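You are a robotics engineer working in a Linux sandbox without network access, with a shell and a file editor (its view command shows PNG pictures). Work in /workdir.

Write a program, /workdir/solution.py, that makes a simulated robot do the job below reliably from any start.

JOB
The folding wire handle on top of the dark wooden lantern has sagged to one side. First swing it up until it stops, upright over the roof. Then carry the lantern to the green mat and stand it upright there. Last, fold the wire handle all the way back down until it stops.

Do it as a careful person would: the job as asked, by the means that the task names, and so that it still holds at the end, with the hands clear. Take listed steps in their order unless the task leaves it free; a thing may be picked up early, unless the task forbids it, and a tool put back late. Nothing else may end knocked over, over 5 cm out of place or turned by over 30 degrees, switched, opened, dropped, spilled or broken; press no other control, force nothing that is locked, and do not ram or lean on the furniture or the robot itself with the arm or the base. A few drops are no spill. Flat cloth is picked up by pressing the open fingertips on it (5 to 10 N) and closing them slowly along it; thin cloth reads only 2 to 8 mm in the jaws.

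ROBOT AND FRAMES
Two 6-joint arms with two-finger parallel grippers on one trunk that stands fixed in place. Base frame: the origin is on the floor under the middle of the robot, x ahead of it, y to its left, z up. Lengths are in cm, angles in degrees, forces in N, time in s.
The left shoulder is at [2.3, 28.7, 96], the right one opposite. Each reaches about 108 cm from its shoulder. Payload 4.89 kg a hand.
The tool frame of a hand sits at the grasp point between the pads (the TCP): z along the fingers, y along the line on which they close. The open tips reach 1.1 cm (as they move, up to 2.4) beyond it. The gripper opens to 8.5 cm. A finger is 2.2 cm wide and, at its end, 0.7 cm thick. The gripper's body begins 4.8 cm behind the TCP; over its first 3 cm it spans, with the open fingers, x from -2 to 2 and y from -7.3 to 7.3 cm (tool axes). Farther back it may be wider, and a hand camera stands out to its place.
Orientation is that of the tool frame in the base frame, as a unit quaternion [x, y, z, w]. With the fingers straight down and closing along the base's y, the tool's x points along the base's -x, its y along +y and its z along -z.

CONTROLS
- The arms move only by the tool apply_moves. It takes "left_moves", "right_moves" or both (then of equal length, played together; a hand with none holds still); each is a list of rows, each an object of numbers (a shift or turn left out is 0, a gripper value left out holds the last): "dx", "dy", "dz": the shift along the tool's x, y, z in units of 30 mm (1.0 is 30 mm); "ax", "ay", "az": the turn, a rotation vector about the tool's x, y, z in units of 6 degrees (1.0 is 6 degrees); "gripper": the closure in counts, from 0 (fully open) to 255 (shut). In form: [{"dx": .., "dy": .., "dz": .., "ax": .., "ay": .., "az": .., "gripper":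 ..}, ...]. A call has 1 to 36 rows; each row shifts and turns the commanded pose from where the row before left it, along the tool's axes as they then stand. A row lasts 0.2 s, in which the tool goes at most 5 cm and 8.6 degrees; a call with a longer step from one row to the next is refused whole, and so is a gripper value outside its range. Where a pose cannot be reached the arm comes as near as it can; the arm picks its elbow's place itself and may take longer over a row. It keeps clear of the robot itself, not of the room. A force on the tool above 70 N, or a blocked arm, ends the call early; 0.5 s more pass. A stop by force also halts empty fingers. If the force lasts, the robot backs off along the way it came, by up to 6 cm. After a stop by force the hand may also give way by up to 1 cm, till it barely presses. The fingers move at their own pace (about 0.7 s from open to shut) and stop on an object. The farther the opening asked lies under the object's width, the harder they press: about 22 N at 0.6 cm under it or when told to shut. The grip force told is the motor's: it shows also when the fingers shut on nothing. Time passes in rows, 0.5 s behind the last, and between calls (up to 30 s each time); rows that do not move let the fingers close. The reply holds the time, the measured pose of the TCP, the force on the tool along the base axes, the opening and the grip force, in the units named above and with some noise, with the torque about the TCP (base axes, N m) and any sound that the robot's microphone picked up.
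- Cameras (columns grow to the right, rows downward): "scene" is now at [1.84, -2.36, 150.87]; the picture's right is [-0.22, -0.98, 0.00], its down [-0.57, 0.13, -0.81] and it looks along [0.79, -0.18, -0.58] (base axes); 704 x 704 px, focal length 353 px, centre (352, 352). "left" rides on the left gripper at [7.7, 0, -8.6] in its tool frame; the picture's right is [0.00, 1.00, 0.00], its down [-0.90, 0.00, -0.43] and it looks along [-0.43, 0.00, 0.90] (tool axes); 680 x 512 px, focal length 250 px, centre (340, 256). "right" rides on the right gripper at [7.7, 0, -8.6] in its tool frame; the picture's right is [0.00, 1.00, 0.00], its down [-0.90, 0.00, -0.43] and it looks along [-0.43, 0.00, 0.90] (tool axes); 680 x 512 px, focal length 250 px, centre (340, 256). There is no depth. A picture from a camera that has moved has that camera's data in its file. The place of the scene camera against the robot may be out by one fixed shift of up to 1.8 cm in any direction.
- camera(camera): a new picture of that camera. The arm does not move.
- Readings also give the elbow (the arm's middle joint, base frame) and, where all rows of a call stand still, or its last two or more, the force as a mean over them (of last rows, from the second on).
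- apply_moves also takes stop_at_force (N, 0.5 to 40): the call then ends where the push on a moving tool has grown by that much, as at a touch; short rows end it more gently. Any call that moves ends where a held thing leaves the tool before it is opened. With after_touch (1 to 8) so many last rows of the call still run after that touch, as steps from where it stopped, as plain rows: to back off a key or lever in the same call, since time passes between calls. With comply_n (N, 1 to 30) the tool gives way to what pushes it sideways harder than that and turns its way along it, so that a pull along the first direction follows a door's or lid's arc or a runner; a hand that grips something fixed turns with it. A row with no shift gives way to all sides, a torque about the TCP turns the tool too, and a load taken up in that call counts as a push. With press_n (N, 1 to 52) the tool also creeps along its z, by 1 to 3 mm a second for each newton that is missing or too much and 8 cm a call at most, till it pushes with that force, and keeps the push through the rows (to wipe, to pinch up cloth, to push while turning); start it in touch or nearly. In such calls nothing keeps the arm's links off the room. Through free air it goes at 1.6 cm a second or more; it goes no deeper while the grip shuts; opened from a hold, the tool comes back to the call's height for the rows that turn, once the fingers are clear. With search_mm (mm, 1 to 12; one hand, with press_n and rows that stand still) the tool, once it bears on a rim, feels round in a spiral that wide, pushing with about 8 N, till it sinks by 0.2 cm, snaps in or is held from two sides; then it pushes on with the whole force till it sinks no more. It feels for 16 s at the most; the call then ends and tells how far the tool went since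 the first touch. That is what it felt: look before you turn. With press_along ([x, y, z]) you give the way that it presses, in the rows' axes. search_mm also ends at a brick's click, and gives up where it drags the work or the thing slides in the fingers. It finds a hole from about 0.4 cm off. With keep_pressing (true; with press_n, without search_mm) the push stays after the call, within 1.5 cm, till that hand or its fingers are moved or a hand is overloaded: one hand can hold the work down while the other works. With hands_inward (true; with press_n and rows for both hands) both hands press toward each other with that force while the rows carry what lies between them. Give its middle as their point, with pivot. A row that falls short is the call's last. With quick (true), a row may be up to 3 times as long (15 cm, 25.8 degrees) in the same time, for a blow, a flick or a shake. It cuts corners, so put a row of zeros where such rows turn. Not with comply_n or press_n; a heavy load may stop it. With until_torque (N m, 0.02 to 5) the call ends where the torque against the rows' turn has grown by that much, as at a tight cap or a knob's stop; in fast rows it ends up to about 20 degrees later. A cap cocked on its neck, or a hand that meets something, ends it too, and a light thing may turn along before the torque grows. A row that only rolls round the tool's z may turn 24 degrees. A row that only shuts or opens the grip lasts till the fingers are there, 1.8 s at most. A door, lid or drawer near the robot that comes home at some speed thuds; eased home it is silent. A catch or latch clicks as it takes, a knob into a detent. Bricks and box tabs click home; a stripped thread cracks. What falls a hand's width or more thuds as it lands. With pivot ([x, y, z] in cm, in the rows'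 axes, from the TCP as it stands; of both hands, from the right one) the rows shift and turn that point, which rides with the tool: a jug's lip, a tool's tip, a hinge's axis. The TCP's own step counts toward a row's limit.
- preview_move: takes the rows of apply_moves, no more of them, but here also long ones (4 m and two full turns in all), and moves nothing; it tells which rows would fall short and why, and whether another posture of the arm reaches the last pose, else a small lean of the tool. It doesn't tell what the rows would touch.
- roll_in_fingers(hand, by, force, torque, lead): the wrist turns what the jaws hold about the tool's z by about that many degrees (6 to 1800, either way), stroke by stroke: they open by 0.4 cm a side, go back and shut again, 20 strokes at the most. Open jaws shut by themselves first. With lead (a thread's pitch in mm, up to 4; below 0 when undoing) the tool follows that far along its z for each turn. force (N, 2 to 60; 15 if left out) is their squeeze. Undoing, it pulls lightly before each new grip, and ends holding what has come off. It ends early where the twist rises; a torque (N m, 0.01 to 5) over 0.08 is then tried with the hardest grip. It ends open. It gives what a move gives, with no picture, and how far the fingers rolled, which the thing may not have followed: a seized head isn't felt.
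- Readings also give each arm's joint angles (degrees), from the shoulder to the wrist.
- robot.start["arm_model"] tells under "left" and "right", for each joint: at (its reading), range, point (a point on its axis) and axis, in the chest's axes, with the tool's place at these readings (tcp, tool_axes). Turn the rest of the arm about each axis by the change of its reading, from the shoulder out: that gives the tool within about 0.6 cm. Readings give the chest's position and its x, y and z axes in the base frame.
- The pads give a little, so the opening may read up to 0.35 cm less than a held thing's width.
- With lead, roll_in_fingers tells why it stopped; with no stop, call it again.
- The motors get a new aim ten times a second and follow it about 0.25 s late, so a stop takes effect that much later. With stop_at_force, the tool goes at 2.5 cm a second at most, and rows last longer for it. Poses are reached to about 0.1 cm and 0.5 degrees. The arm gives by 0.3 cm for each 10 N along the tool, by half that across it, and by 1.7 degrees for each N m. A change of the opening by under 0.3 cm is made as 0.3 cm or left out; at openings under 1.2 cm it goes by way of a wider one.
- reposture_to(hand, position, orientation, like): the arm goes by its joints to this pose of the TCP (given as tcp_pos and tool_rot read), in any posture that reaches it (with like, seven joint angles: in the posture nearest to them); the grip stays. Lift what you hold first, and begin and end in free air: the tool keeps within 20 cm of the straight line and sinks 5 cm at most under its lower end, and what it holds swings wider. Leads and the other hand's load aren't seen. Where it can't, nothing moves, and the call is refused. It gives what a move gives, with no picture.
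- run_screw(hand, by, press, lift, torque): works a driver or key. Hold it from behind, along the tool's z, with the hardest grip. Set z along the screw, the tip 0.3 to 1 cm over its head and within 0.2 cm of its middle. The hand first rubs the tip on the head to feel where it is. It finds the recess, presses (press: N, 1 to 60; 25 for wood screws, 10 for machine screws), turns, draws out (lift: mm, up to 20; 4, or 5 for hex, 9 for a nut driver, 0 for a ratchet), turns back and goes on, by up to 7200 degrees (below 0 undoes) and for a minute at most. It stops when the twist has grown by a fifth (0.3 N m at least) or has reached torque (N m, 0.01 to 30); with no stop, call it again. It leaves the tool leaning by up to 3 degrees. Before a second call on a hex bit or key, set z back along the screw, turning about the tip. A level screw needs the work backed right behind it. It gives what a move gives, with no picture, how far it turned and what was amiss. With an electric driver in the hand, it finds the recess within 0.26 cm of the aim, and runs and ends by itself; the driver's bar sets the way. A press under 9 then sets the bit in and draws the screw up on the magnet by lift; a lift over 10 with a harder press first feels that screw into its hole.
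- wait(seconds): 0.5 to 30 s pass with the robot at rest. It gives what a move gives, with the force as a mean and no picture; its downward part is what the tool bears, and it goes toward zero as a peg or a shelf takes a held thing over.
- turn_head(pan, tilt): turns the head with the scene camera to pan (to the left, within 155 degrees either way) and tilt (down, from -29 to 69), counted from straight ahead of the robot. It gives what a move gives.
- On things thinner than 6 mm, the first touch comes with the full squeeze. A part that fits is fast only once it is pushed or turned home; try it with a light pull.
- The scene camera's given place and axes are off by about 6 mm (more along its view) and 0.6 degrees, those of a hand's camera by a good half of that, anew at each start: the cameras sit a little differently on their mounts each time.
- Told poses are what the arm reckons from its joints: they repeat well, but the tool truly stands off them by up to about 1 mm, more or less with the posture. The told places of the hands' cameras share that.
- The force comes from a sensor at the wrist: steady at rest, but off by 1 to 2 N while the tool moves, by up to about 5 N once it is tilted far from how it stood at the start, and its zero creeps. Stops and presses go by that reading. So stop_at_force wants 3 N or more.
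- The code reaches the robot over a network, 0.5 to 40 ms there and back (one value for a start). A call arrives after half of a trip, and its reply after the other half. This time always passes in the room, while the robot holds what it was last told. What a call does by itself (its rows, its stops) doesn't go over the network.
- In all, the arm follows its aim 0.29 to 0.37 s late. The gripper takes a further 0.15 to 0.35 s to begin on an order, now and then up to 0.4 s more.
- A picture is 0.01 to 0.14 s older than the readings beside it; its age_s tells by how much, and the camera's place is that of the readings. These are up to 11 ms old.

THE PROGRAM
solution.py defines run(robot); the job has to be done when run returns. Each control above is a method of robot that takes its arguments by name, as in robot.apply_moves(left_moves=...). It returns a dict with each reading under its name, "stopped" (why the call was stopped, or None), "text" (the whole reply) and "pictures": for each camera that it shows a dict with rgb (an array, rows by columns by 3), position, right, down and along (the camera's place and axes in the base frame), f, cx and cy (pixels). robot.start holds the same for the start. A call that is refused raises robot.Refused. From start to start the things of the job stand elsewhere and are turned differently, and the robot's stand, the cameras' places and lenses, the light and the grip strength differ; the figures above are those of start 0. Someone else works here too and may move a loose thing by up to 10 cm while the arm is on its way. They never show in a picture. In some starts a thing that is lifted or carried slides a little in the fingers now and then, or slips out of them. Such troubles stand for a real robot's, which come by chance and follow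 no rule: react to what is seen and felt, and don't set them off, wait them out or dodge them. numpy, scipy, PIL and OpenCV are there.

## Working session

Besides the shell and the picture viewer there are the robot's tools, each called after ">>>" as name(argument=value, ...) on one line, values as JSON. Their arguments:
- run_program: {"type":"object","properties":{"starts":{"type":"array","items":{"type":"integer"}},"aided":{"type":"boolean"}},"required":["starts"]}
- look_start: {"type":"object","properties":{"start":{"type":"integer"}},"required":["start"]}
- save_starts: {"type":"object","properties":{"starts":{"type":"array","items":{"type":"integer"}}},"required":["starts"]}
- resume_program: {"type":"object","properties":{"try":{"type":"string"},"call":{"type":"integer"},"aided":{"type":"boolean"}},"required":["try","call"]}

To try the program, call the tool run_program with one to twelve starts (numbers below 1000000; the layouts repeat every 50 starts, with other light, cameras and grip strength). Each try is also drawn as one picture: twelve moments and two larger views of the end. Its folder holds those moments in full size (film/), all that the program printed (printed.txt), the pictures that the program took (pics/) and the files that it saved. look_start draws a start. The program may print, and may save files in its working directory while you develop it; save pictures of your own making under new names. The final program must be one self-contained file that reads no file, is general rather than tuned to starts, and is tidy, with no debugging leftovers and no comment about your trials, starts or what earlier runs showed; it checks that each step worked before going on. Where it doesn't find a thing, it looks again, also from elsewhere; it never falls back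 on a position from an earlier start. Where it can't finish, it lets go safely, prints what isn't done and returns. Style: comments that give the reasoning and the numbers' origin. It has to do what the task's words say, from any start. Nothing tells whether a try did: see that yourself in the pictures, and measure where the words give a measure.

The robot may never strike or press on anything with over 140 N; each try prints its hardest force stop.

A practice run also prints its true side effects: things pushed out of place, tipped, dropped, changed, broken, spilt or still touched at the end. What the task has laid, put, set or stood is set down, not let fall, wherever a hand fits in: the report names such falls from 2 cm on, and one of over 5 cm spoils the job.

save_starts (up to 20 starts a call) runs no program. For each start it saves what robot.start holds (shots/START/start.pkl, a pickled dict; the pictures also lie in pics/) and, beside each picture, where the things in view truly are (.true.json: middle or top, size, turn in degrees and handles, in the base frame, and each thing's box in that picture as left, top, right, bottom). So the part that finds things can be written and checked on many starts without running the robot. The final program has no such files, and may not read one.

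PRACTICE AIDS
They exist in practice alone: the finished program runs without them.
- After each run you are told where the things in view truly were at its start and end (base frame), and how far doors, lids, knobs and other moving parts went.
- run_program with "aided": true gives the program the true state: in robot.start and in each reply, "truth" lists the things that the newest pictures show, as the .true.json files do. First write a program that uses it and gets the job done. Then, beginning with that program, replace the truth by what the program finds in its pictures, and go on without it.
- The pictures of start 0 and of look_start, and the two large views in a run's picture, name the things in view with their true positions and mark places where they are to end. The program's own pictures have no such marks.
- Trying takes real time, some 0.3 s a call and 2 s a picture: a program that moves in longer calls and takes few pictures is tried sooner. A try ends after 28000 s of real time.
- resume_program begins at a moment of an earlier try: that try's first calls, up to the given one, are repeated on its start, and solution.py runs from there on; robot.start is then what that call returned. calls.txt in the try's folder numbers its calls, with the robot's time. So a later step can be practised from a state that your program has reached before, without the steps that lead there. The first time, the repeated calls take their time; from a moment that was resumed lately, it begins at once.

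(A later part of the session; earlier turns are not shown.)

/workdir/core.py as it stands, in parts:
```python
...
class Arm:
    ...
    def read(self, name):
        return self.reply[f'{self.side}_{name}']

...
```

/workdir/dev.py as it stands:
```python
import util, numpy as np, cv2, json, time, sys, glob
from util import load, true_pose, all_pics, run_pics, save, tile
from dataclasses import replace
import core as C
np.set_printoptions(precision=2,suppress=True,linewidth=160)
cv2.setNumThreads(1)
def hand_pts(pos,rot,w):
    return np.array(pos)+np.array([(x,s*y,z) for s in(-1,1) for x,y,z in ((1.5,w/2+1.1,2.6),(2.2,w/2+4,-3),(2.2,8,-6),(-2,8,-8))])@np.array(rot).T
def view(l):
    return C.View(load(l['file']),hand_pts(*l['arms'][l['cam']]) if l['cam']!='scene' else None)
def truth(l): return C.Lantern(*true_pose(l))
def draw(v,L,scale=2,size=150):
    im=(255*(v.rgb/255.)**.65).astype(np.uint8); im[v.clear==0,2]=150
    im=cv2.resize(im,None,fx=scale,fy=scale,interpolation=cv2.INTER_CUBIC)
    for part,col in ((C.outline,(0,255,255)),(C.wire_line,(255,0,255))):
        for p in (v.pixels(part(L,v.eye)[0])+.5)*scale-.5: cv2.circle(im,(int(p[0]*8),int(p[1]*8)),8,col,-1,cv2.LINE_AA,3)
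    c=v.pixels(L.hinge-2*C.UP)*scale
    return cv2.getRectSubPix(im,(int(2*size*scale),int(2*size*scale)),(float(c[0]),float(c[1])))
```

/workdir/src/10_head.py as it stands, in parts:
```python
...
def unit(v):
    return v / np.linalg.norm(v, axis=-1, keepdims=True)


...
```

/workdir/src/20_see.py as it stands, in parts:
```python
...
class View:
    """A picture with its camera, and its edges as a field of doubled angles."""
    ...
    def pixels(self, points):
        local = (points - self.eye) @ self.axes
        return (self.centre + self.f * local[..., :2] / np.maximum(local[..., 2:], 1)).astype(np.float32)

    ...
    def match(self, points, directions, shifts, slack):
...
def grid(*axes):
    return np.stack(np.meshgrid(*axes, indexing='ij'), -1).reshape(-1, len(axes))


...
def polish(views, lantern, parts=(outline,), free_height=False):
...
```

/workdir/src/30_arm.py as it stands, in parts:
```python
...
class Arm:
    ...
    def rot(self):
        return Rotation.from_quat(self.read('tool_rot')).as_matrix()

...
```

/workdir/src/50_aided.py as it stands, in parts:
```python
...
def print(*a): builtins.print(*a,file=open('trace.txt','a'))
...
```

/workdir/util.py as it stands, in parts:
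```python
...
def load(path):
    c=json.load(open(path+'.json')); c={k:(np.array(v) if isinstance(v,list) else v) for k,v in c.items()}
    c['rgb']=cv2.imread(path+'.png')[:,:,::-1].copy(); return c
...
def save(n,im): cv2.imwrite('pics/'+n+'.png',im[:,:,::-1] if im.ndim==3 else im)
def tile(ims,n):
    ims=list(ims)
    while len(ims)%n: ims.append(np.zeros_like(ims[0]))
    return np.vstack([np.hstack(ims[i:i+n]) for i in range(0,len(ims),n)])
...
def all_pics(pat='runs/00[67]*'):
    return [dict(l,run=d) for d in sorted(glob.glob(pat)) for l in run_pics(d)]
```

View /workdir/pics/a.png

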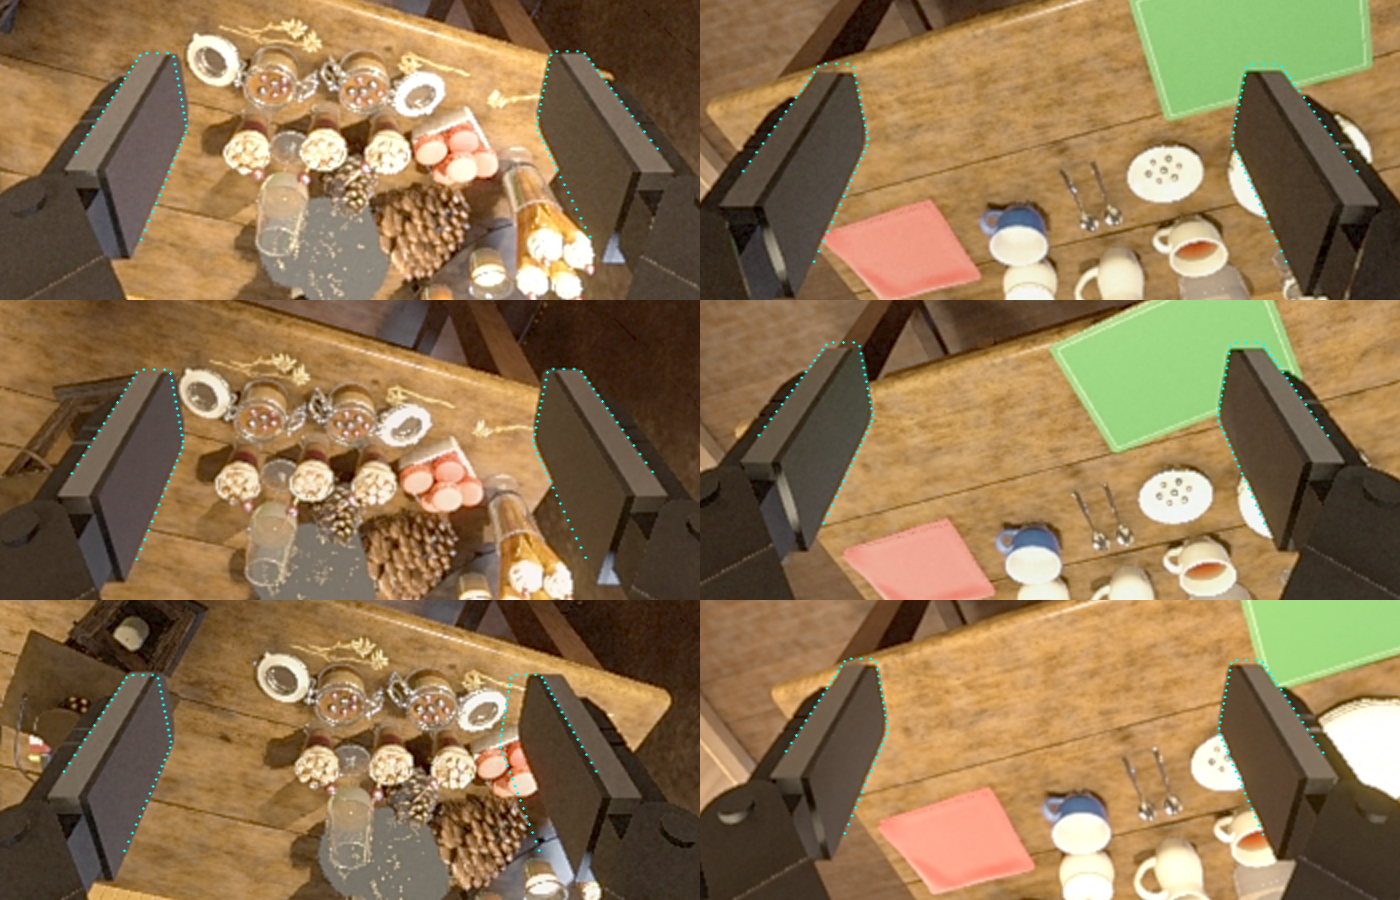

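```bash
cd /workdir && cat > t7.py <<'E'
from dev import *
from scipy.optimize import minimize
def tips(p):
    w,tip,th,hw,hw2,tip2,tilt=p
    segs=[((hw,0,-2.0),(hw,0,tip)),((hw,th,-2.0),(hw,th,tip)),((-hw2,0,-2.0),(-hw2,0,tip2)),((hw,0,tip),(-hw2,0,tip2)),((hw,0,tip),(hw,th,tip))]
    P=[];D=[]
    for s in(-1,1):
        for (a,b),n in zip(np.array(segs),(12,12,12,10,5)):
            a=a+(0,tilt*a[2],0); b=b+(0,tilt*b[2],0)
            for k in range(n): P.append((a+(b-a)*(k+.5)/n+(0,w/2,0))*(1,s,1)); D.append(C.unit(b-a)*(1,s,1))
    return np.array(P),np.array(D)
A=[l for l in all_pics() if l['cam']!='scene' and l['tag'] in('look','park')]
G={}
for l in A: G.setdefault((l['run'],l['cam']),[]).append(l)
V=[]
for k,ls in G.items():
    vs=[]
    for l in ls:
        p=load(l['file']); pos,rot,w=l['arms'][l['cam']]; rot=np.array(rot)
        p['position']=(p['position']-pos)@rot
        for n in('right','down','along'): p[n]=p[n]@rot
        vs.append(C.View(p))
    v=vs[0]; v.edges=np.mean([x.edges for x in vs],0); v.rgb=np.mean([x.rgb for x in vs],0).astype(np.uint8); V.append(v)
print(V[0].eye,V[0].axes,[round(v.f) for v in V])
def calib(v,p,e=None):
    P,D=tips(p); st=((.15,9),(.06,3),(.02,3)) if e is None else ((.04,2),(.015,2),)
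    if e is None: e=np.zeros(3)
    for step,n in st:
        g=e+C.grid(*[step*np.arange(-n,n+1)]*3); s=v.match(P,D,g,step/2); e=g[s.argmax()]
    return s.max(),e
p=np.array([8.5,1.1,.7,1.1,1.1,1.1,0])
for it in range(5):
    r=[calib(v,p) for v in V]; E=[e for s,e in r]; print(p.round(3).tolist(),np.mean([s for s,e in r]),np.mean(E,0),np.std(E,0))
    for i in (0,2,3,5,6):
        cand=[p+np.eye(7)[i]*d*(0.3 if i==6 else 2 if i==0 else 1) for d in(-.06,-.02,0,.02,.06)]
        p=cand[np.argmax([np.mean([calib(v,c,e)[0] for v,e in zip(V,E)]) for c in cand])]
ims=[]
for v in V[:6]:
    s,e=calib(v,p)
    im=cv2.resize((255*(v.rgb/255.)**.6).astype(np.uint8),None,fx=2,fy=2,interpolation=cv2.INTER_CUBIC)
    for q in (v.pixels(tips(p)[0]+e)+.5)*2-.5: cv2.circle(im,(int(q[0]*8),int(q[1]*8)),6,(0,255,255),-1,cv2.LINE_AA,3)
    ims.append(im[530:880,330:1030])
save('a',tile(ims,2))
E
time python3 t7.py
```

```text
[ 7.64 -0.04 -8.58] [[-0.   -0.9  -0.43]
 [ 1.   -0.    0.  ]
 [-0.01 -0.43  0.9 ]] [250, 250, 250, 250, 250, 250, 250, 250, 250, 250, 250, 250, 250, 250, 250, 250, 250, 250, 250, 250, 250, 250, 250, 250, 250, 250, 250, 250, 250, 250, 250, 250]
[8.5, 1.1, 0.7, 1.1, 1.1, 1.1, 0.0] 0.70222366 [ 0.08 -0.06 -0.36] [0.25 0.2  0.45]
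[8.62, 1.1, 0.68, 1.08, 1.1, 1.16, -0.018] 0.7678788 [ 0.   -0.06 -0.23] [0.25 0.2  0.45]
[8.62, 1.1, 0.68, 1.06, 1.1, 1.22, -0.018] 0.7758732 [ 0.02 -0.06 -0.24] [0.25 0.2  0.45]
[8.58, 1.1, 0.68, 1.06, 1.1, 1.28, -0.018] 0.7823672 [ 0.05 -0.06 -0.29] [0.25 0.2  0.45]
[8.58, 1.1, 0.68, 1.06, 1.1, 1.34, -0.018] 0.7863233 [ 0.06 -0.06 -0.3 ] [0.25 0.2  0.45]
real	0m18.661s
user	0m23.623s
sys	0m1.099s
```

View /workdir/pics/a.png

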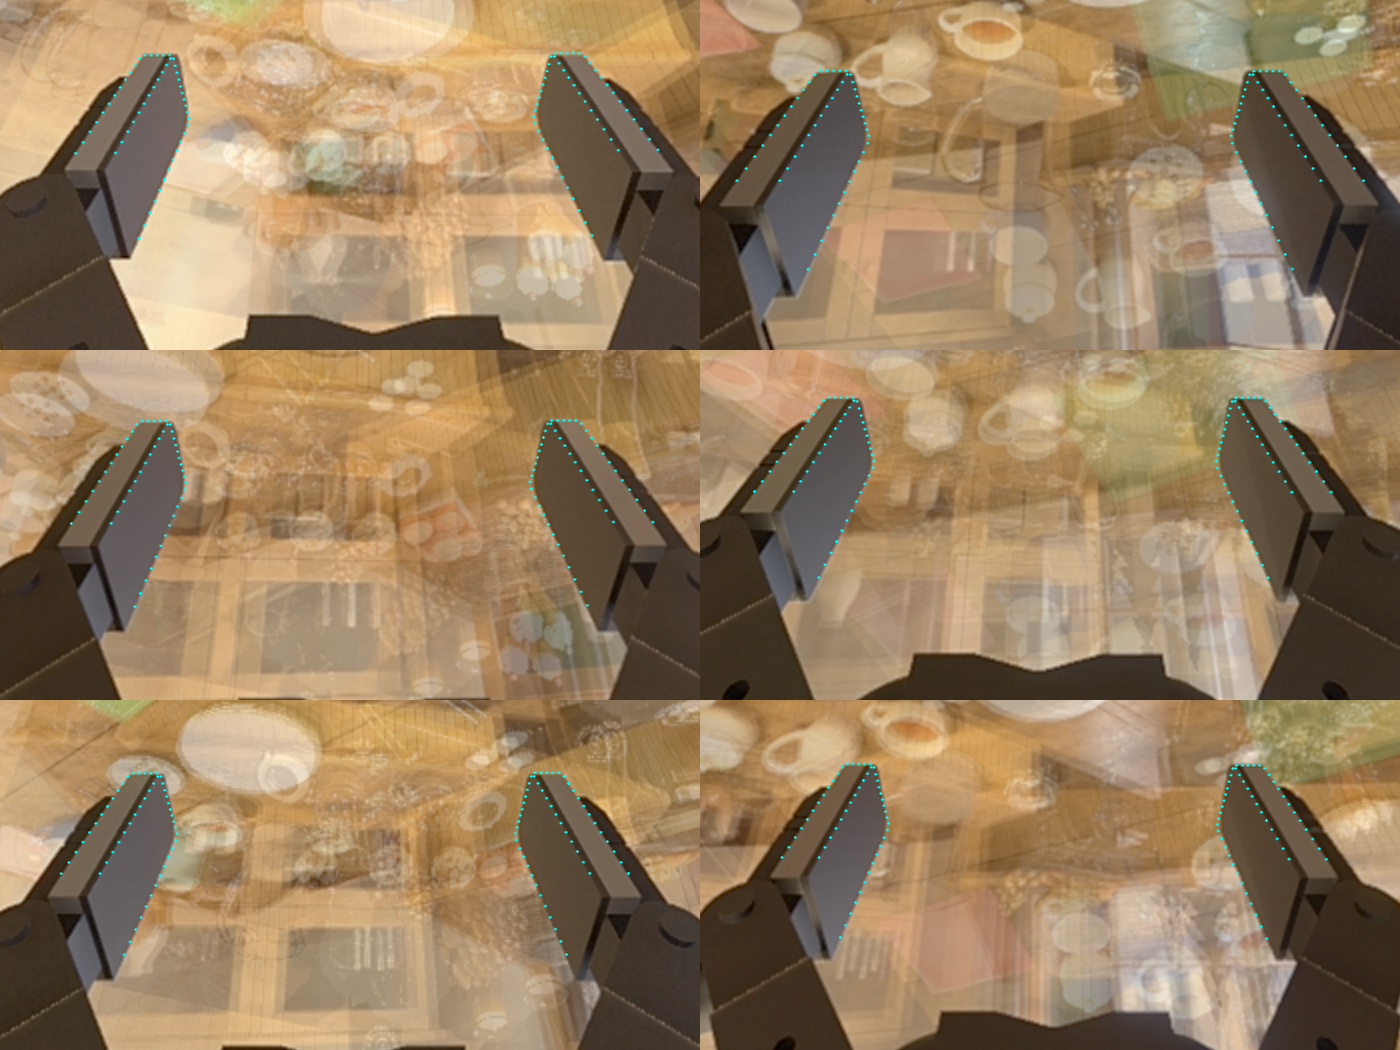

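```bash
cd /workdir && python3 - <<'E'
s=open('t7.py').read()
s=s.replace("segs=[((hw,0,-2.0),(hw,0,tip)),((hw,th,-2.0),(hw,th,tip)),((-hw2,0,-2.0),(-hw2,0,tip2))","segs=[((hw,th,-2.4),(hw,th,tip)),((-hw2,0,-2.4),(-hw2,0,tip2))").replace("(12,12,12,10,5)","(14,14,10,5)")
s+='''
for name,q in (('nominal',np.array([8.5,1.1,.7,1.1,1.1,1.1,0])),('fit',p)):
    cal={k:calib(v,q) for k,v in zip(G,V)}; R=[]
    for l in all_pics():
        if l['tag'] in('look','hover') and 'lantern handle' in l['fresh']:
            T=truth(l); s,L=C.polish([view(l)],T,free_height=True); rot=np.array(l['arms'][l['cam']][1]); e=cal[l['run'],l['cam']][1]
            d=(L.hinge-T.hinge)@rot; R.append([l['tag']=='hover',*d,*(d-e),*(rot@(d-e))])
    R=np.array(R); print(name,np.mean([c[0] for c in cal.values()]))
    for h in(0,1): print(np.percentile(R[R[:,0]==h,1:],[2,16,50,84,98],axis=0))
'''
open('t7.py','w').write(s)
E
time python3 t7.py
```

```text
[ 7.64 -0.04 -8.58] [[-0.   -0.9  -0.43]
 [ 1.   -0.    0.  ]
 [-0.01 -0.43  0.9 ]] [250, 250, 250, 250, 250, 250, 250, 250, 250, 250, 250, 250, 250, 250, 250, 250, 250, 250, 250, 250, 250, 250, 250, 250, 250, 250, 250, 250, 250, 250, 250, 250]
[8.5, 1.1, 0.7, 1.1, 1.1, 1.1, 0.0] 0.74887186 [ 0.07 -0.06 -0.27] [0.25 0.2  0.43]
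[8.62, 1.1, 0.7, 1.04, 1.1, 1.16, -0.018] 0.8386367 [ 0.   -0.06 -0.16] [0.25 0.2  0.45]
[8.62, 1.1, 0.72, 1.02, 1.1, 1.22, -0.012] 0.8544824 [ 0.01 -0.06 -0.15] [0.25 0.2  0.45]
[8.62, 1.1, 0.74, 1.0, 1.1, 1.2, -0.012] 0.8632268 [ 0.   -0.06 -0.13] [0.25 0.2  0.45]
[8.66, 1.1, 0.76, 0.98, 1.1, 1.18, -0.012] 0.8698821 [-0.03 -0.06 -0.06] [0.25 0.21 0.45]
nominal 0.74887186
[[-0.69 -0.61 -1.   -0.53 -0.34 -0.13 -0.14 -0.32 -0.27]
 [-0.45 -0.25 -0.69 -0.38 -0.09 -0.    0.07 -0.11 -0.16]
 [-0.15  0.05 -0.1  -0.24  0.1   0.12  0.22  0.11  0.  ]
 [ 0.21  0.26  0.38 -0.05  0.21  0.28  0.38  0.27  0.13]
 [ 0.4   0.53  0.67  0.12  0.3   0.47  0.62  0.55  0.23]]
[[-0.53 -0.61 -1.06 -0.32 -0.31 -0.3  -0.15 -0.29 -0.1 ]
 [-0.39 -0.25 -0.86 -0.23 -0.13 -0.17 -0.07 -0.11 -0.01]
 [ 0.    0.04 -0.23 -0.09  0.07 -0.06  0.02  0.05  0.12]
 [ 0.31  0.33  0.12  0.02  0.23  0.07  0.2   0.21  0.25]
 [ 0.49  0.61  0.41  0.22  0.39  0.16  0.3   0.39  0.33]]
fit 0.8745905
[[-0.69 -0.61 -1.   -0.42 -0.33 -0.39 -0.33 -0.31 -0.12]
 [-0.45 -0.25 -0.69 -0.27 -0.09 -0.22 -0.1  -0.09  0.04]
 [-0.15  0.05 -0.1  -0.13  0.1  -0.12  0.05  0.11  0.16]
 [ 0.21  0.26  0.38  0.05  0.22  0.06  0.2   0.24  0.27]
 [ 0.4   0.53  0.67  0.23  0.3   0.22  0.4   0.4   0.39]]
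[[-0.53 -0.61 -1.06 -0.21 -0.31 -0.5  -0.28 -0.21  0.09]
 [-0.39 -0.25 -0.86 -0.13 -0.13 -0.41 -0.18 -0.09  0.2 ]
 [ 0.    0.04 -0.23  0.01  0.07 -0.29 -0.1   0.05  0.31]
 [ 0.31  0.33  0.12  0.13  0.23 -0.18  0.03  0.21  0.41]
 [ 0.49  0.61  0.41  0.32  0.39 -0.09  0.14  0.34  0.53]]
real	0m40.999s
user	0m47.032s
sys	0m1.390s
```

```bash
cd /workdir && mkdir -p old && cp -r src old/src_aided && cp core.py old/core_aided.py && cp solution.py old/solution_aided.py && python3 -c "
import json
for t in json.load(open('shots/0/pics/000_scene.true.json')) if True else []:
    print(t)
" 2>&1 | head -30; ls shots/0 shots/0/pics; cat runs/007_start10/trace.txt
```

```text
time_s
things
shots/0:
pics
start.pkl

shots/0/pics:
000_left.json
000_left.png
000_left.true.json
000_right.json
000_right.png
000_right.true.json
000_scene.json
000_scene.png
000_scene.true.json
7 look True left None F [ 1.5 -0.9  1.2] w 8.53 | 88.0 [71.9, 22.8, 93.1] 0 -19.0 [75.9, -10.0, 75.6]
9 look True left None F [-0.2 -0.5  0.1] w 8.53 | 88.0 [71.9, 22.8, 93.1] 0 -19.0 [75.9, -10.0, 75.6]
SWING ('left', np.float64(0.0), np.float64(-30.0), np.float64(0.0), np.float64(180.0), np.float64(0.7))
True True
16 hover left None F [-0.6  0.6  0.2] w 2.95 | 88.0 [71.9, 22.8, 93.1] 0 -19.0 [75.9, -10.0, 75.6]
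20 at True left None F [0.13 0.11 0.44] w 2.95 | 88.0 [71.9, 22.8, 93.1] 0 -19.0 [75.9, -10.0, 75.6]
22 shut left None F [-0.64  1.73  0.45] w 0.61 | 88.0 [71.9, 22.4, 93.2] 0 -17.0 [75.9, -10.0, 75.6]
24 part True 0.00 left None F [ 0.07  0.56 -0.21] w 0.61 | 69.2 [72.0, 22.3, 93.1] 0 -16.0 [75.9, -10.0, 75.6]
26 part True -0.05 left None F [ 2.65 -1.32  2.02] w 0.58 | 50.3 [72.1, 22.4, 93.1] 0 -15.0 [75.9, -10.0, 75.6]
29 part True 0.03 left None F [ 1.19 -2.75  1.59] w 0.58 | 31.8 [72.1, 22.5, 93.2] 0 -15.0 [75.9, -10.0, 75.6]
31 part True 0.03 left None F [-0.35 -1.92 -0.56] w 0.47 | 12.7 [72.3, 22.8, 93.2] 1 -17.0 [75.9, -10.0, 75.6]
33 part True -0.09 left None F [ 0.32 -1.73 -2.  ] w 0.43 | -2.0 [72.3, 22.9, 93.2] 1 -17.0 [75.9, -10.0, 75.6]
35 open left None F [ 0.65 -0.94  0.03] w 2.99 | -1.1 [72.2, 22.7, 93.1] 0 -17.0 [75.9, -10.0, 75.6]
37 back True left None F [ 0.8 -1.   1.1] w 2.99 | -1.1 [72.2, 22.7, 93.1] 0 -17.0 [75.9, -10.0, 75.6]
40 look True left None F [ 1.6 -1.   0.9] w 8.53 | -1.1 [72.2, 22.7, 93.1] 0 -17.0 [75.9, -10.0, 75.6]
42 look True left None F [-0.4 -0.7  0.4] w 8.53 | -1.1 [72.2, 22.7, 93.1] 0 -17.0 [75.9, -10.0, 75.6]
CARRY ('left', np.float64(-20.0), np.float64(0.0), np.float64(0.0), np.float64(0.53)) [ 75.9 -10.   93.7]
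True True
47 hover left None F [ 0.5 -0.7  1. ] w 2.99 | -1.1 [72.2, 22.7, 93.1] 0 -17.0 [75.9, -10.0, 75.6]
51 at True left None F [ 0.22 -0.84  0.89] w 2.99 | -1.1 [72.2, 22.7, 93.1] 0 -17.0 None
53 shut left None F [-0.31 -1.06  0.97] w 0.4 | -1.2 [72.2, 22.7, 93.2] 0 -17.0 None
55 carry False left stopped in row 9 (left hand): the held thing left the tool; the commanded pose is now the measured one F [ 0.26 -0.84  1.47] w 0.0 | -13.0 [75.6, 22.4, 93.1] 0 -20.0 [75.9, -10.0, 75.6]
LOST time: 55.4
left_tcp_pos: [72.27, 22.58, 107.64]
left_tool_rot: [0.733, 0.657, 0.114, 0.131]
left_contact_force: [0.3, -0.7, 2.5]
left_mean force: [0.26, -0.84, 1.47]
left_torque: [0.08, 0.1, -0.02]
left_grip_width: 0.0
left_finger_force: 32.4
left_joint angles: [4.8, 16.5, 0.0, 88.0, 124.5, 89.2, -91.3]
left_elbow: [17.99, 40.3, 136.8]
right_tcp_pos: [48.03, -41.97, 124.06]
right_tool_rot: [0.16, 0.987, -0.002, -0.001]
right_contact_force: [-0.1, 0.4, -0.4]
right_mean force: [0.14, 0.37, -0.38]
right_torque: [-0.05, 0.0, 0.0]
right_grip_width: 8.53
right_finger_force: 0.1
right_joint angles: [-18.4, -10.6, 0.0, 85.1, 74.4, 90.3, 0.0]
right_elbow: [-1.19, -38.9, 137.8]
left joints allow a turn about the tool's z of: [80.0, -260.0]
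chest position: [-0.0, 0.0, 96.02]
chest axes: [[1.0, 0.0, 0.0], [0.0, 1.0, 0.0], [0.0, 0.0, 1.0]]
head pan, tilt: [-3.1, 32.0]
stopped in row 9 (left hand): the held thing left the tool; the commanded pose is now the measured one
58 open left None F [-0.11 -0.05  2.24] w 2.99 | -19.8 [75.6, 22.4, 93.1] 0 -20.0 [75.9, -10.0, 75.6]
59 back True left None F [ 0.4 -0.9  0.5] w 2.99 | -19.8 [75.6, 22.4, 93.1] 0 -20.0 [75.9, -10.0, 75.6]
63 look True left None F [ 1.7 -1.1  0.9] w 8.53 | -19.8 [75.6, 22.4, 93.1] 0 -20.0 [75.9, -10.0, 75.6]
65 look True left None F [-0.1 -1.   0.8] w 8.53 | -19.8 [75.6, 22.4, 93.1] 0 -20.0 [75.9, -10.0, 75.6]
SWING ('left', np.float64(-5.0), np.float64(5.0), np.float64(0.0), np.float64(180.0), np.float64(0.34))
True True
71 hover left None F [ 0.3 -0.1  0.5] w 2.99 | -19.8 [75.6, 22.4, 93.1] 0 -20.0 [75.9, -10.0, 75.6]
75 at True left None F [ 0.26 -0.15  0.61] w 2.99 | -19.8 [75.6, 22.4, 93.1] 0 -20.0 [75.9, -10.0, 75.6]
77 shut left None F [ 0.68 -0.24  0.86] w 0.4 | -20.6 [75.6, 22.4, 93.1] 0 -20.0 [75.9, -10.0, 75.6]
79 part True 0.00 left None F [-0.35  0.84  3.53] w 0.36 | -10.1 [75.5, 22.4, 93.1] 0 -20.0 [75.9, -10.0, 75.6]
81 part True 0.04 left None F [-0.1  -0.07  5.71] w 0.36 | 0.0 [75.5, 22.4, 93.1] 0 -20.0 [75.9, -10.0, 75.6]
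84 open left None F [-0.28  0.24 -0.01] w 2.99 | 0.0 [75.5, 22.4, 93.1] 0 -20.0 [75.9, -10.0, 75.6]
85 back True left None F [-0.2  0.5 -0.7] w 2.99 | 0.0 [75.5, 22.4, 93.1] 0 -20.0 [75.9, -10.0, 75.6]
88 look True left None F [ 1.6 -0.9  0.6] w 8.53 | 0.0 [75.5, 22.4, 93.1] 0 -20.0 [75.9, -10.0, 75.6]
91 look True left None F [-0.2 -1.1  0.9] w 8.53 | 0.0 [75.5, 22.4, 93.1] 0 -20.0 [75.9, -10.0, 75.6]
CARRY ('left', np.float64(-20.0), np.float64(0.0), np.float64(0.0), np.float64(0.55)) [ 75.9 -10.   93.7]
True True
95 hover left None F [ 0.3 -0.9  1.5] w 2.95 | 0.0 [75.5, 22.4, 93.1] 0 -20.0 [75.9, -10.0, 75.6]
99 at True left None F [ 0.08 -0.39  1.1 ] w 2.95 | 0.0 [75.5, 22.4, 93.1] 0 -20.0 [75.9, -10.0, 75.6]
102 shut left None F [-0.25  0.33  1.29] w 0.4 | 0.8 [75.7, 22.4, 93.1] 0 -23.0 [75.9, -10.0, 75.6]
104 carry True left None F [ 0.3  -0.51 -5.95] w 0.36 | -4.9 [77.2, 22.1, 95.6] 1 -22.0 [75.9, -10.0, 75.6]
106 carry True left None F [ 0.21 -0.39 -5.85] w 0.36 | -4.9 [77.2, 22.1, 95.7] 1 -22.0 [75.9, -10.0, 75.6]
111 carry True left None F [ 0.3  -0.73 -5.28] w 0.36 | -2.6 [76.9, -10.7, 95.4] 2 -23.0 None
114 down False left stopped in row 11 (left hand): the force on the tool changed by as much as was asked; the commanded pose now lies on the row's line, as far along as the tool got F [ 0.3 -0.5 -3.9] w 0.36 | -5.2 [77.2, -10.8, 93.9] 1 -23.0 None
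116 rest left None F [0.25 0.2  0.14] w 0.36 | -5.5 [77.2, -10.7, 93.8] 1 -23.0 None
119 open left None F [ 0.33 -0.74  0.19] w 2.99 | -5.3 [77.3, -10.4, 93.7] 0 -23.0 None
121 back True left None F [ 0.4 -1.1  0.4] w 2.99 | -5.3 [77.3, -10.4, 93.7] 0 -23.0 None
129 look True right None F [ 0.7 -0.3  0.1] w 8.53 | -5.3 [77.3, -10.4, 93.7] 0 -23.0 None
131 look True right None F [ 0.3 -0.2 -0.5] w 8.53 | -5.3 [77.3, -10.4, 93.7] 0 -23.0 None
SWING ('right', np.float64(-25.0), np.float64(-5.0), np.float64(10.0), np.float64(180.0), np.float64(0.75))
True True
136 hover right None F [ 0.2  0.1 -0.1] w 2.99 | -5.3 [77.3, -10.4, 93.7] 0 -23.0 None
140 at True right None F [ 0.25 -0.04  0.  ] w 2.99 | -5.3 [77.3, -10.4, 93.7] 0 -23.0 None
142 shut right None F [-0.39  0.07 -0.06] w 0.43 | -5.5 [77.3, -10.4, 93.7] 0 -23.0 None
145 part True 0.00 right None F [-0.73  0.38  0.58] w 0.47 | 13.0 [77.3, -10.5, 93.7] 0 -23.0 None
147 part True -0.06 right None F [0.02 0.48 1.97] w 0.58 | 31.5 [77.3, -10.5, 93.7] 0 -23.0 None
149 part True -0.07 right None F [2.3  1.6  2.68] w 0.61 | 50.5 [77.3, -10.5, 93.8] 0 -22.0 None
151 part True -0.00 right None F [-1.3   2.52  0.19] w 0.65 | 68.6 [77.2, -10.6, 93.8] 0 -22.0 None
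154 part True -0.11 right None F [0.89 1.92 0.12] w 0.65 | 86.9 [77.2, -10.6, 93.8] 0 -22.0 None
156 open right None F [0.04 0.57 0.06] w 2.99 | 88.0 [77.2, -10.6, 93.7] 0 -22.0 None
158 back True right None F [ 0.4  0.2 -0.6] w 2.99 | 88.0 [77.2, -10.6, 93.7] 0 -22.0 None
160 look True right None F [ 0.9 -0.2  0.2] w 8.53 | 88.0 [77.2, -10.6, 93.7] 0 -22.0 None
162 look True right None F [0.2 0.5 0.2] w 8.53 | 88.0 [77.2, -10.6, 93.7] 0 -22.0 None
```

```bash
cd /workdir && cat > t8.py <<'E'
from dev import *
ims=[]
for l in all_pics():
    if l['tag']=='over' and l['cam']!='scene' and l['arms'][l['cam']][2]<1:
        v=view(l); T=truth(l); s,L=C.polish([v],T,free_height=True)
        print(l['run'],l['cam'],'%.2f'%s,L.hinge-T.hinge,round(L.yaw-T.yaw,1),T.angle,l['truth']['wooden lantern'].get('tilt'))
        ims.append(cv2.resize(draw(v,L,2,170),(400,400),interpolation=cv2.INTER_AREA))
save('a',tile(ims[:12],4))
E
python3 t8.py
```

```text
runs/006_start0 right 0.71 [-0.6  -0.25  0.8 ] 0.3 3.4 2
runs/006_start12 left 0.62 [ 0.05 -0.05  0.6 ] 0.9 4.3 2
runs/006_start12 right 0.73 [-0.4   0.3   0.05] 0.0 3.1 2
runs/006_start14 left 0.71 [-0.1   0.1   0.25] 0.0 -2.7 1
runs/006_start3 right 0.57 [ 0.2   0.15 -0.05] 0.6 -3.8 1
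runs/007_start1 left 0.78 [-0.35  0.1   0.35] 0.0 7.6 1
runs/007_start10 left 0.76 [-0.3  0.1  0.9] 0.3 -2.6 2
runs/007_start15 right 0.72 [0.1  0.15 0.3 ] 0.0 6.5 1
runs/007_start17 left 0.72 [ 0.05 -0.4   0.5 ] -0.3 1.2 1
runs/007_start18 left 0.75 [-0.4   0.3   0.85] 0.6 -2.4 2
runs/007_start2 right 0.37 [ 0.   1.2 -2.4] 1.2 4.5 27
runs/007_start2 right 0.66 [-0.1   0.25  0.1 ] 0.0 2.4 2
runs/007_start4 left 0.66 [-0.2  -0.05  1.1 ] 0.0 -2.7 2
runs/007_start5 left 0.59 [ 0.45  0.55 -2.1 ] -0.3 7.7 1
runs/007_start6 right 0.74 [-0.7  -0.05  0.65] -0.3 6.2 2
runs/007_start7 left 0.58 [ 0.15 -0.5  -0.3 ] 0.0 1.6 2
runs/007_start8 left 0.67 [-0.15  0.1   0.25] -0.3 0.4 1
runs/007_start9 right 0.68 [0.15 0.35 0.  ] 0.3 -3.1 2
```

View /workdir/pics/a.png

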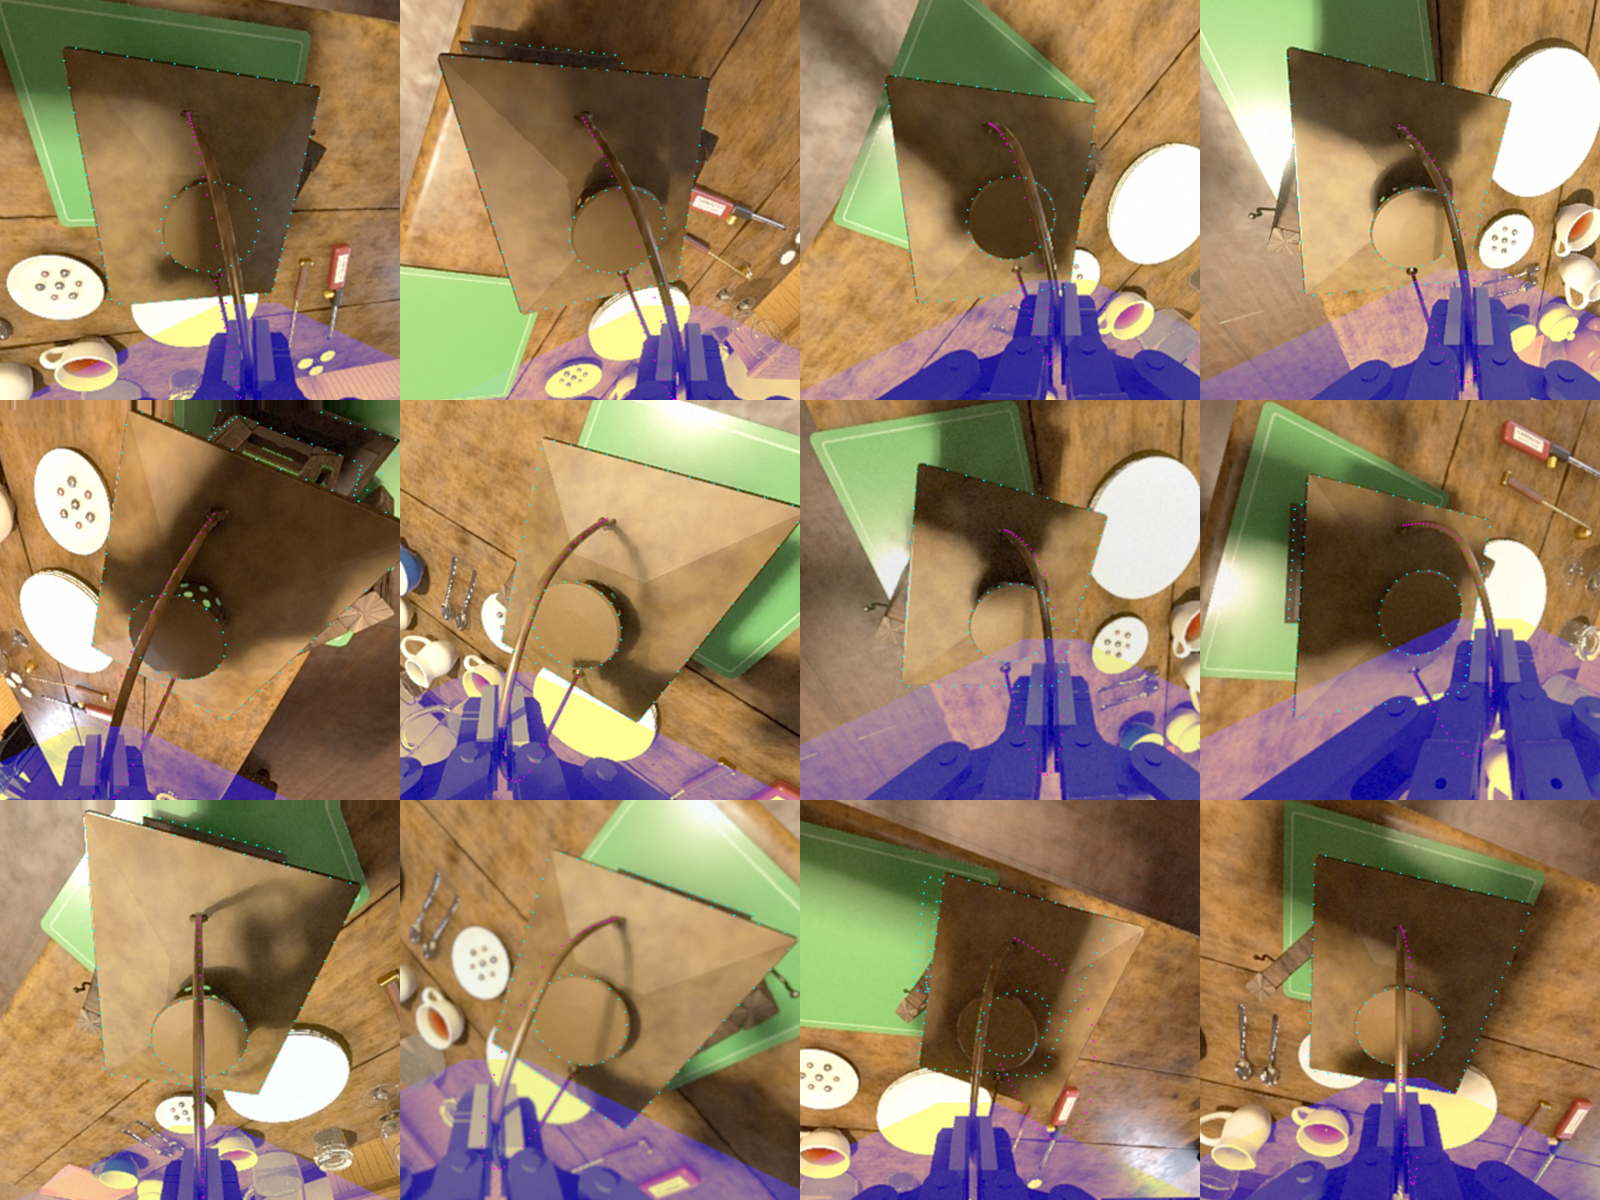

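```bash
cd /workdir && grep -A12 CARRY runs/007_start5/trace.txt | cut -c1-220; cat > t8.py <<'E'
from dev import *
for l in all_pics('runs/007_start5'):
    if l['tag']=='over' and l['cam']=='left':
        print(l['fresh'],truth(l),l['arms']['left'])
        v=view(l); T=truth(l); s,L=C.polish([v],T,free_height=True)
        save('a',tile([draw(v,L,2,190),draw(v,T,2,190)],2))
E
python3 t8.py; python3 -c "
import json
for t in json.load(open('shots/0/pics/000_scene.true.json'))['things']:
    print(t)
" | cut -c1-330
```

```text
CARRY ('left', np.float64(20.0), np.float64(-10.0), np.float64(0.0), np.float64(0.33)) [ 74.9 -14.7  93.7]
True True
46 hover left None F [ 0.7  0.1 -0.4] w 3.0 | -0.5 [76.9, 18.0, 93.1] 0 98.0 [74.9, -14.7, 75.6]
51 at True left None F [ 0.89  0.13 -0.15] w 3.0 | -0.5 [76.9, 18.0, 93.1] 0 98.0 [74.9, -14.7, 75.6]
53 shut left None F [ 0.5   0.44 -0.04] w 0.45 | -1.6 [76.9, 18.0, 93.1] 0 98.0 [74.9, -14.7, 75.6]
55 carry True left None F [ 0.89 -0.22 -7.05] w 0.36 | 7.7 [77.4, 16.5, 95.7] 1 97.0 [74.9, -14.7, 75.6]
57 carry True left None F [ 0.88  0.2  -6.42] w 0.36 | 7.6 [75.6, 14.7, 95.7] 1 97.0 None
62 carry True left None F [ 0.96  0.06 -6.67] w 0.36 | 7.7 [75.7, -16.0, 95.8] 1 97.0 None
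66 down False left stopped in row 13 (left hand): the force on the tool changed by as much as was asked; the commanded pose now lies on the row's line, as far along as the tool got F [ 1.1  0.1 -4.6] w 0.36 | 5.5 [75.5, 
68 rest left None F [ 1.79  0.32 -1.11] w 0.36 | 5.6 [75.5, -15.8, 93.8] 0 97.0 None
71 open left None F [ 1.01 -0.13 -0.9 ] w 3.0 | 5.5 [75.5, -15.8, 93.7] 0 97.0 None
72 back True left None F [ 0.9 -0.3 -0.8] w 3.0 | 5.5 [75.5, -15.8, 93.7] 0 97.0 None
80 look True right None F [ 1.2 -1.5  1.3] w 8.52 | 5.5 [75.5, -15.8, 93.7] 0 97.0 None
['lantern handle', 'wooden lantern', 'table mat', 'lantern door', 'lantern hook', 'candle stub', 'blueberry', 'side plate', 'berry dish'] Lantern(hinge=array([ 75.7, -16. ,  95.8]), yaw=np.float64(-251.9276778510405), angle=7.7) [[75.07, -14.83, 107.63], [[-0.9217335362382353, -0.279770641421615, 0.26858085630270856], [-0.3510394874149936, 0.8962463593677932, -0.2711341763691829], [-0.16485923222305937, -0.3441959493057911, -0.9243108687191279]], 0.36]
{'name': 'lantern handle', 'centre': [82.0, -5.2, 93.4], 'handles': [[82.5, -10.4, 93.6]], 'moves': 'turns', 'axis': [0.99, 0.1, 0.0], 'pivot': [81.3, 1.8, 93.1], 'now': 88.0, 'shut_open': [0.0, 88.0], 'box': [276, 341, 317, 372]}
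{'name': 'wooden lantern', 'centre': [81.7, 1.7, 85.6], 'size': [12.9, 15.2, 21.2], 'yaw': -96.0, 'tilt': 0, 'foot_top_z': [75.0, 96.2], 'box': [246, 343, 302, 424]}
{'name': 'table mat', 'top': [83.0, -25.0, 75.6], 'size': [23.2, 17.2], 'yaw': -90.0}
```

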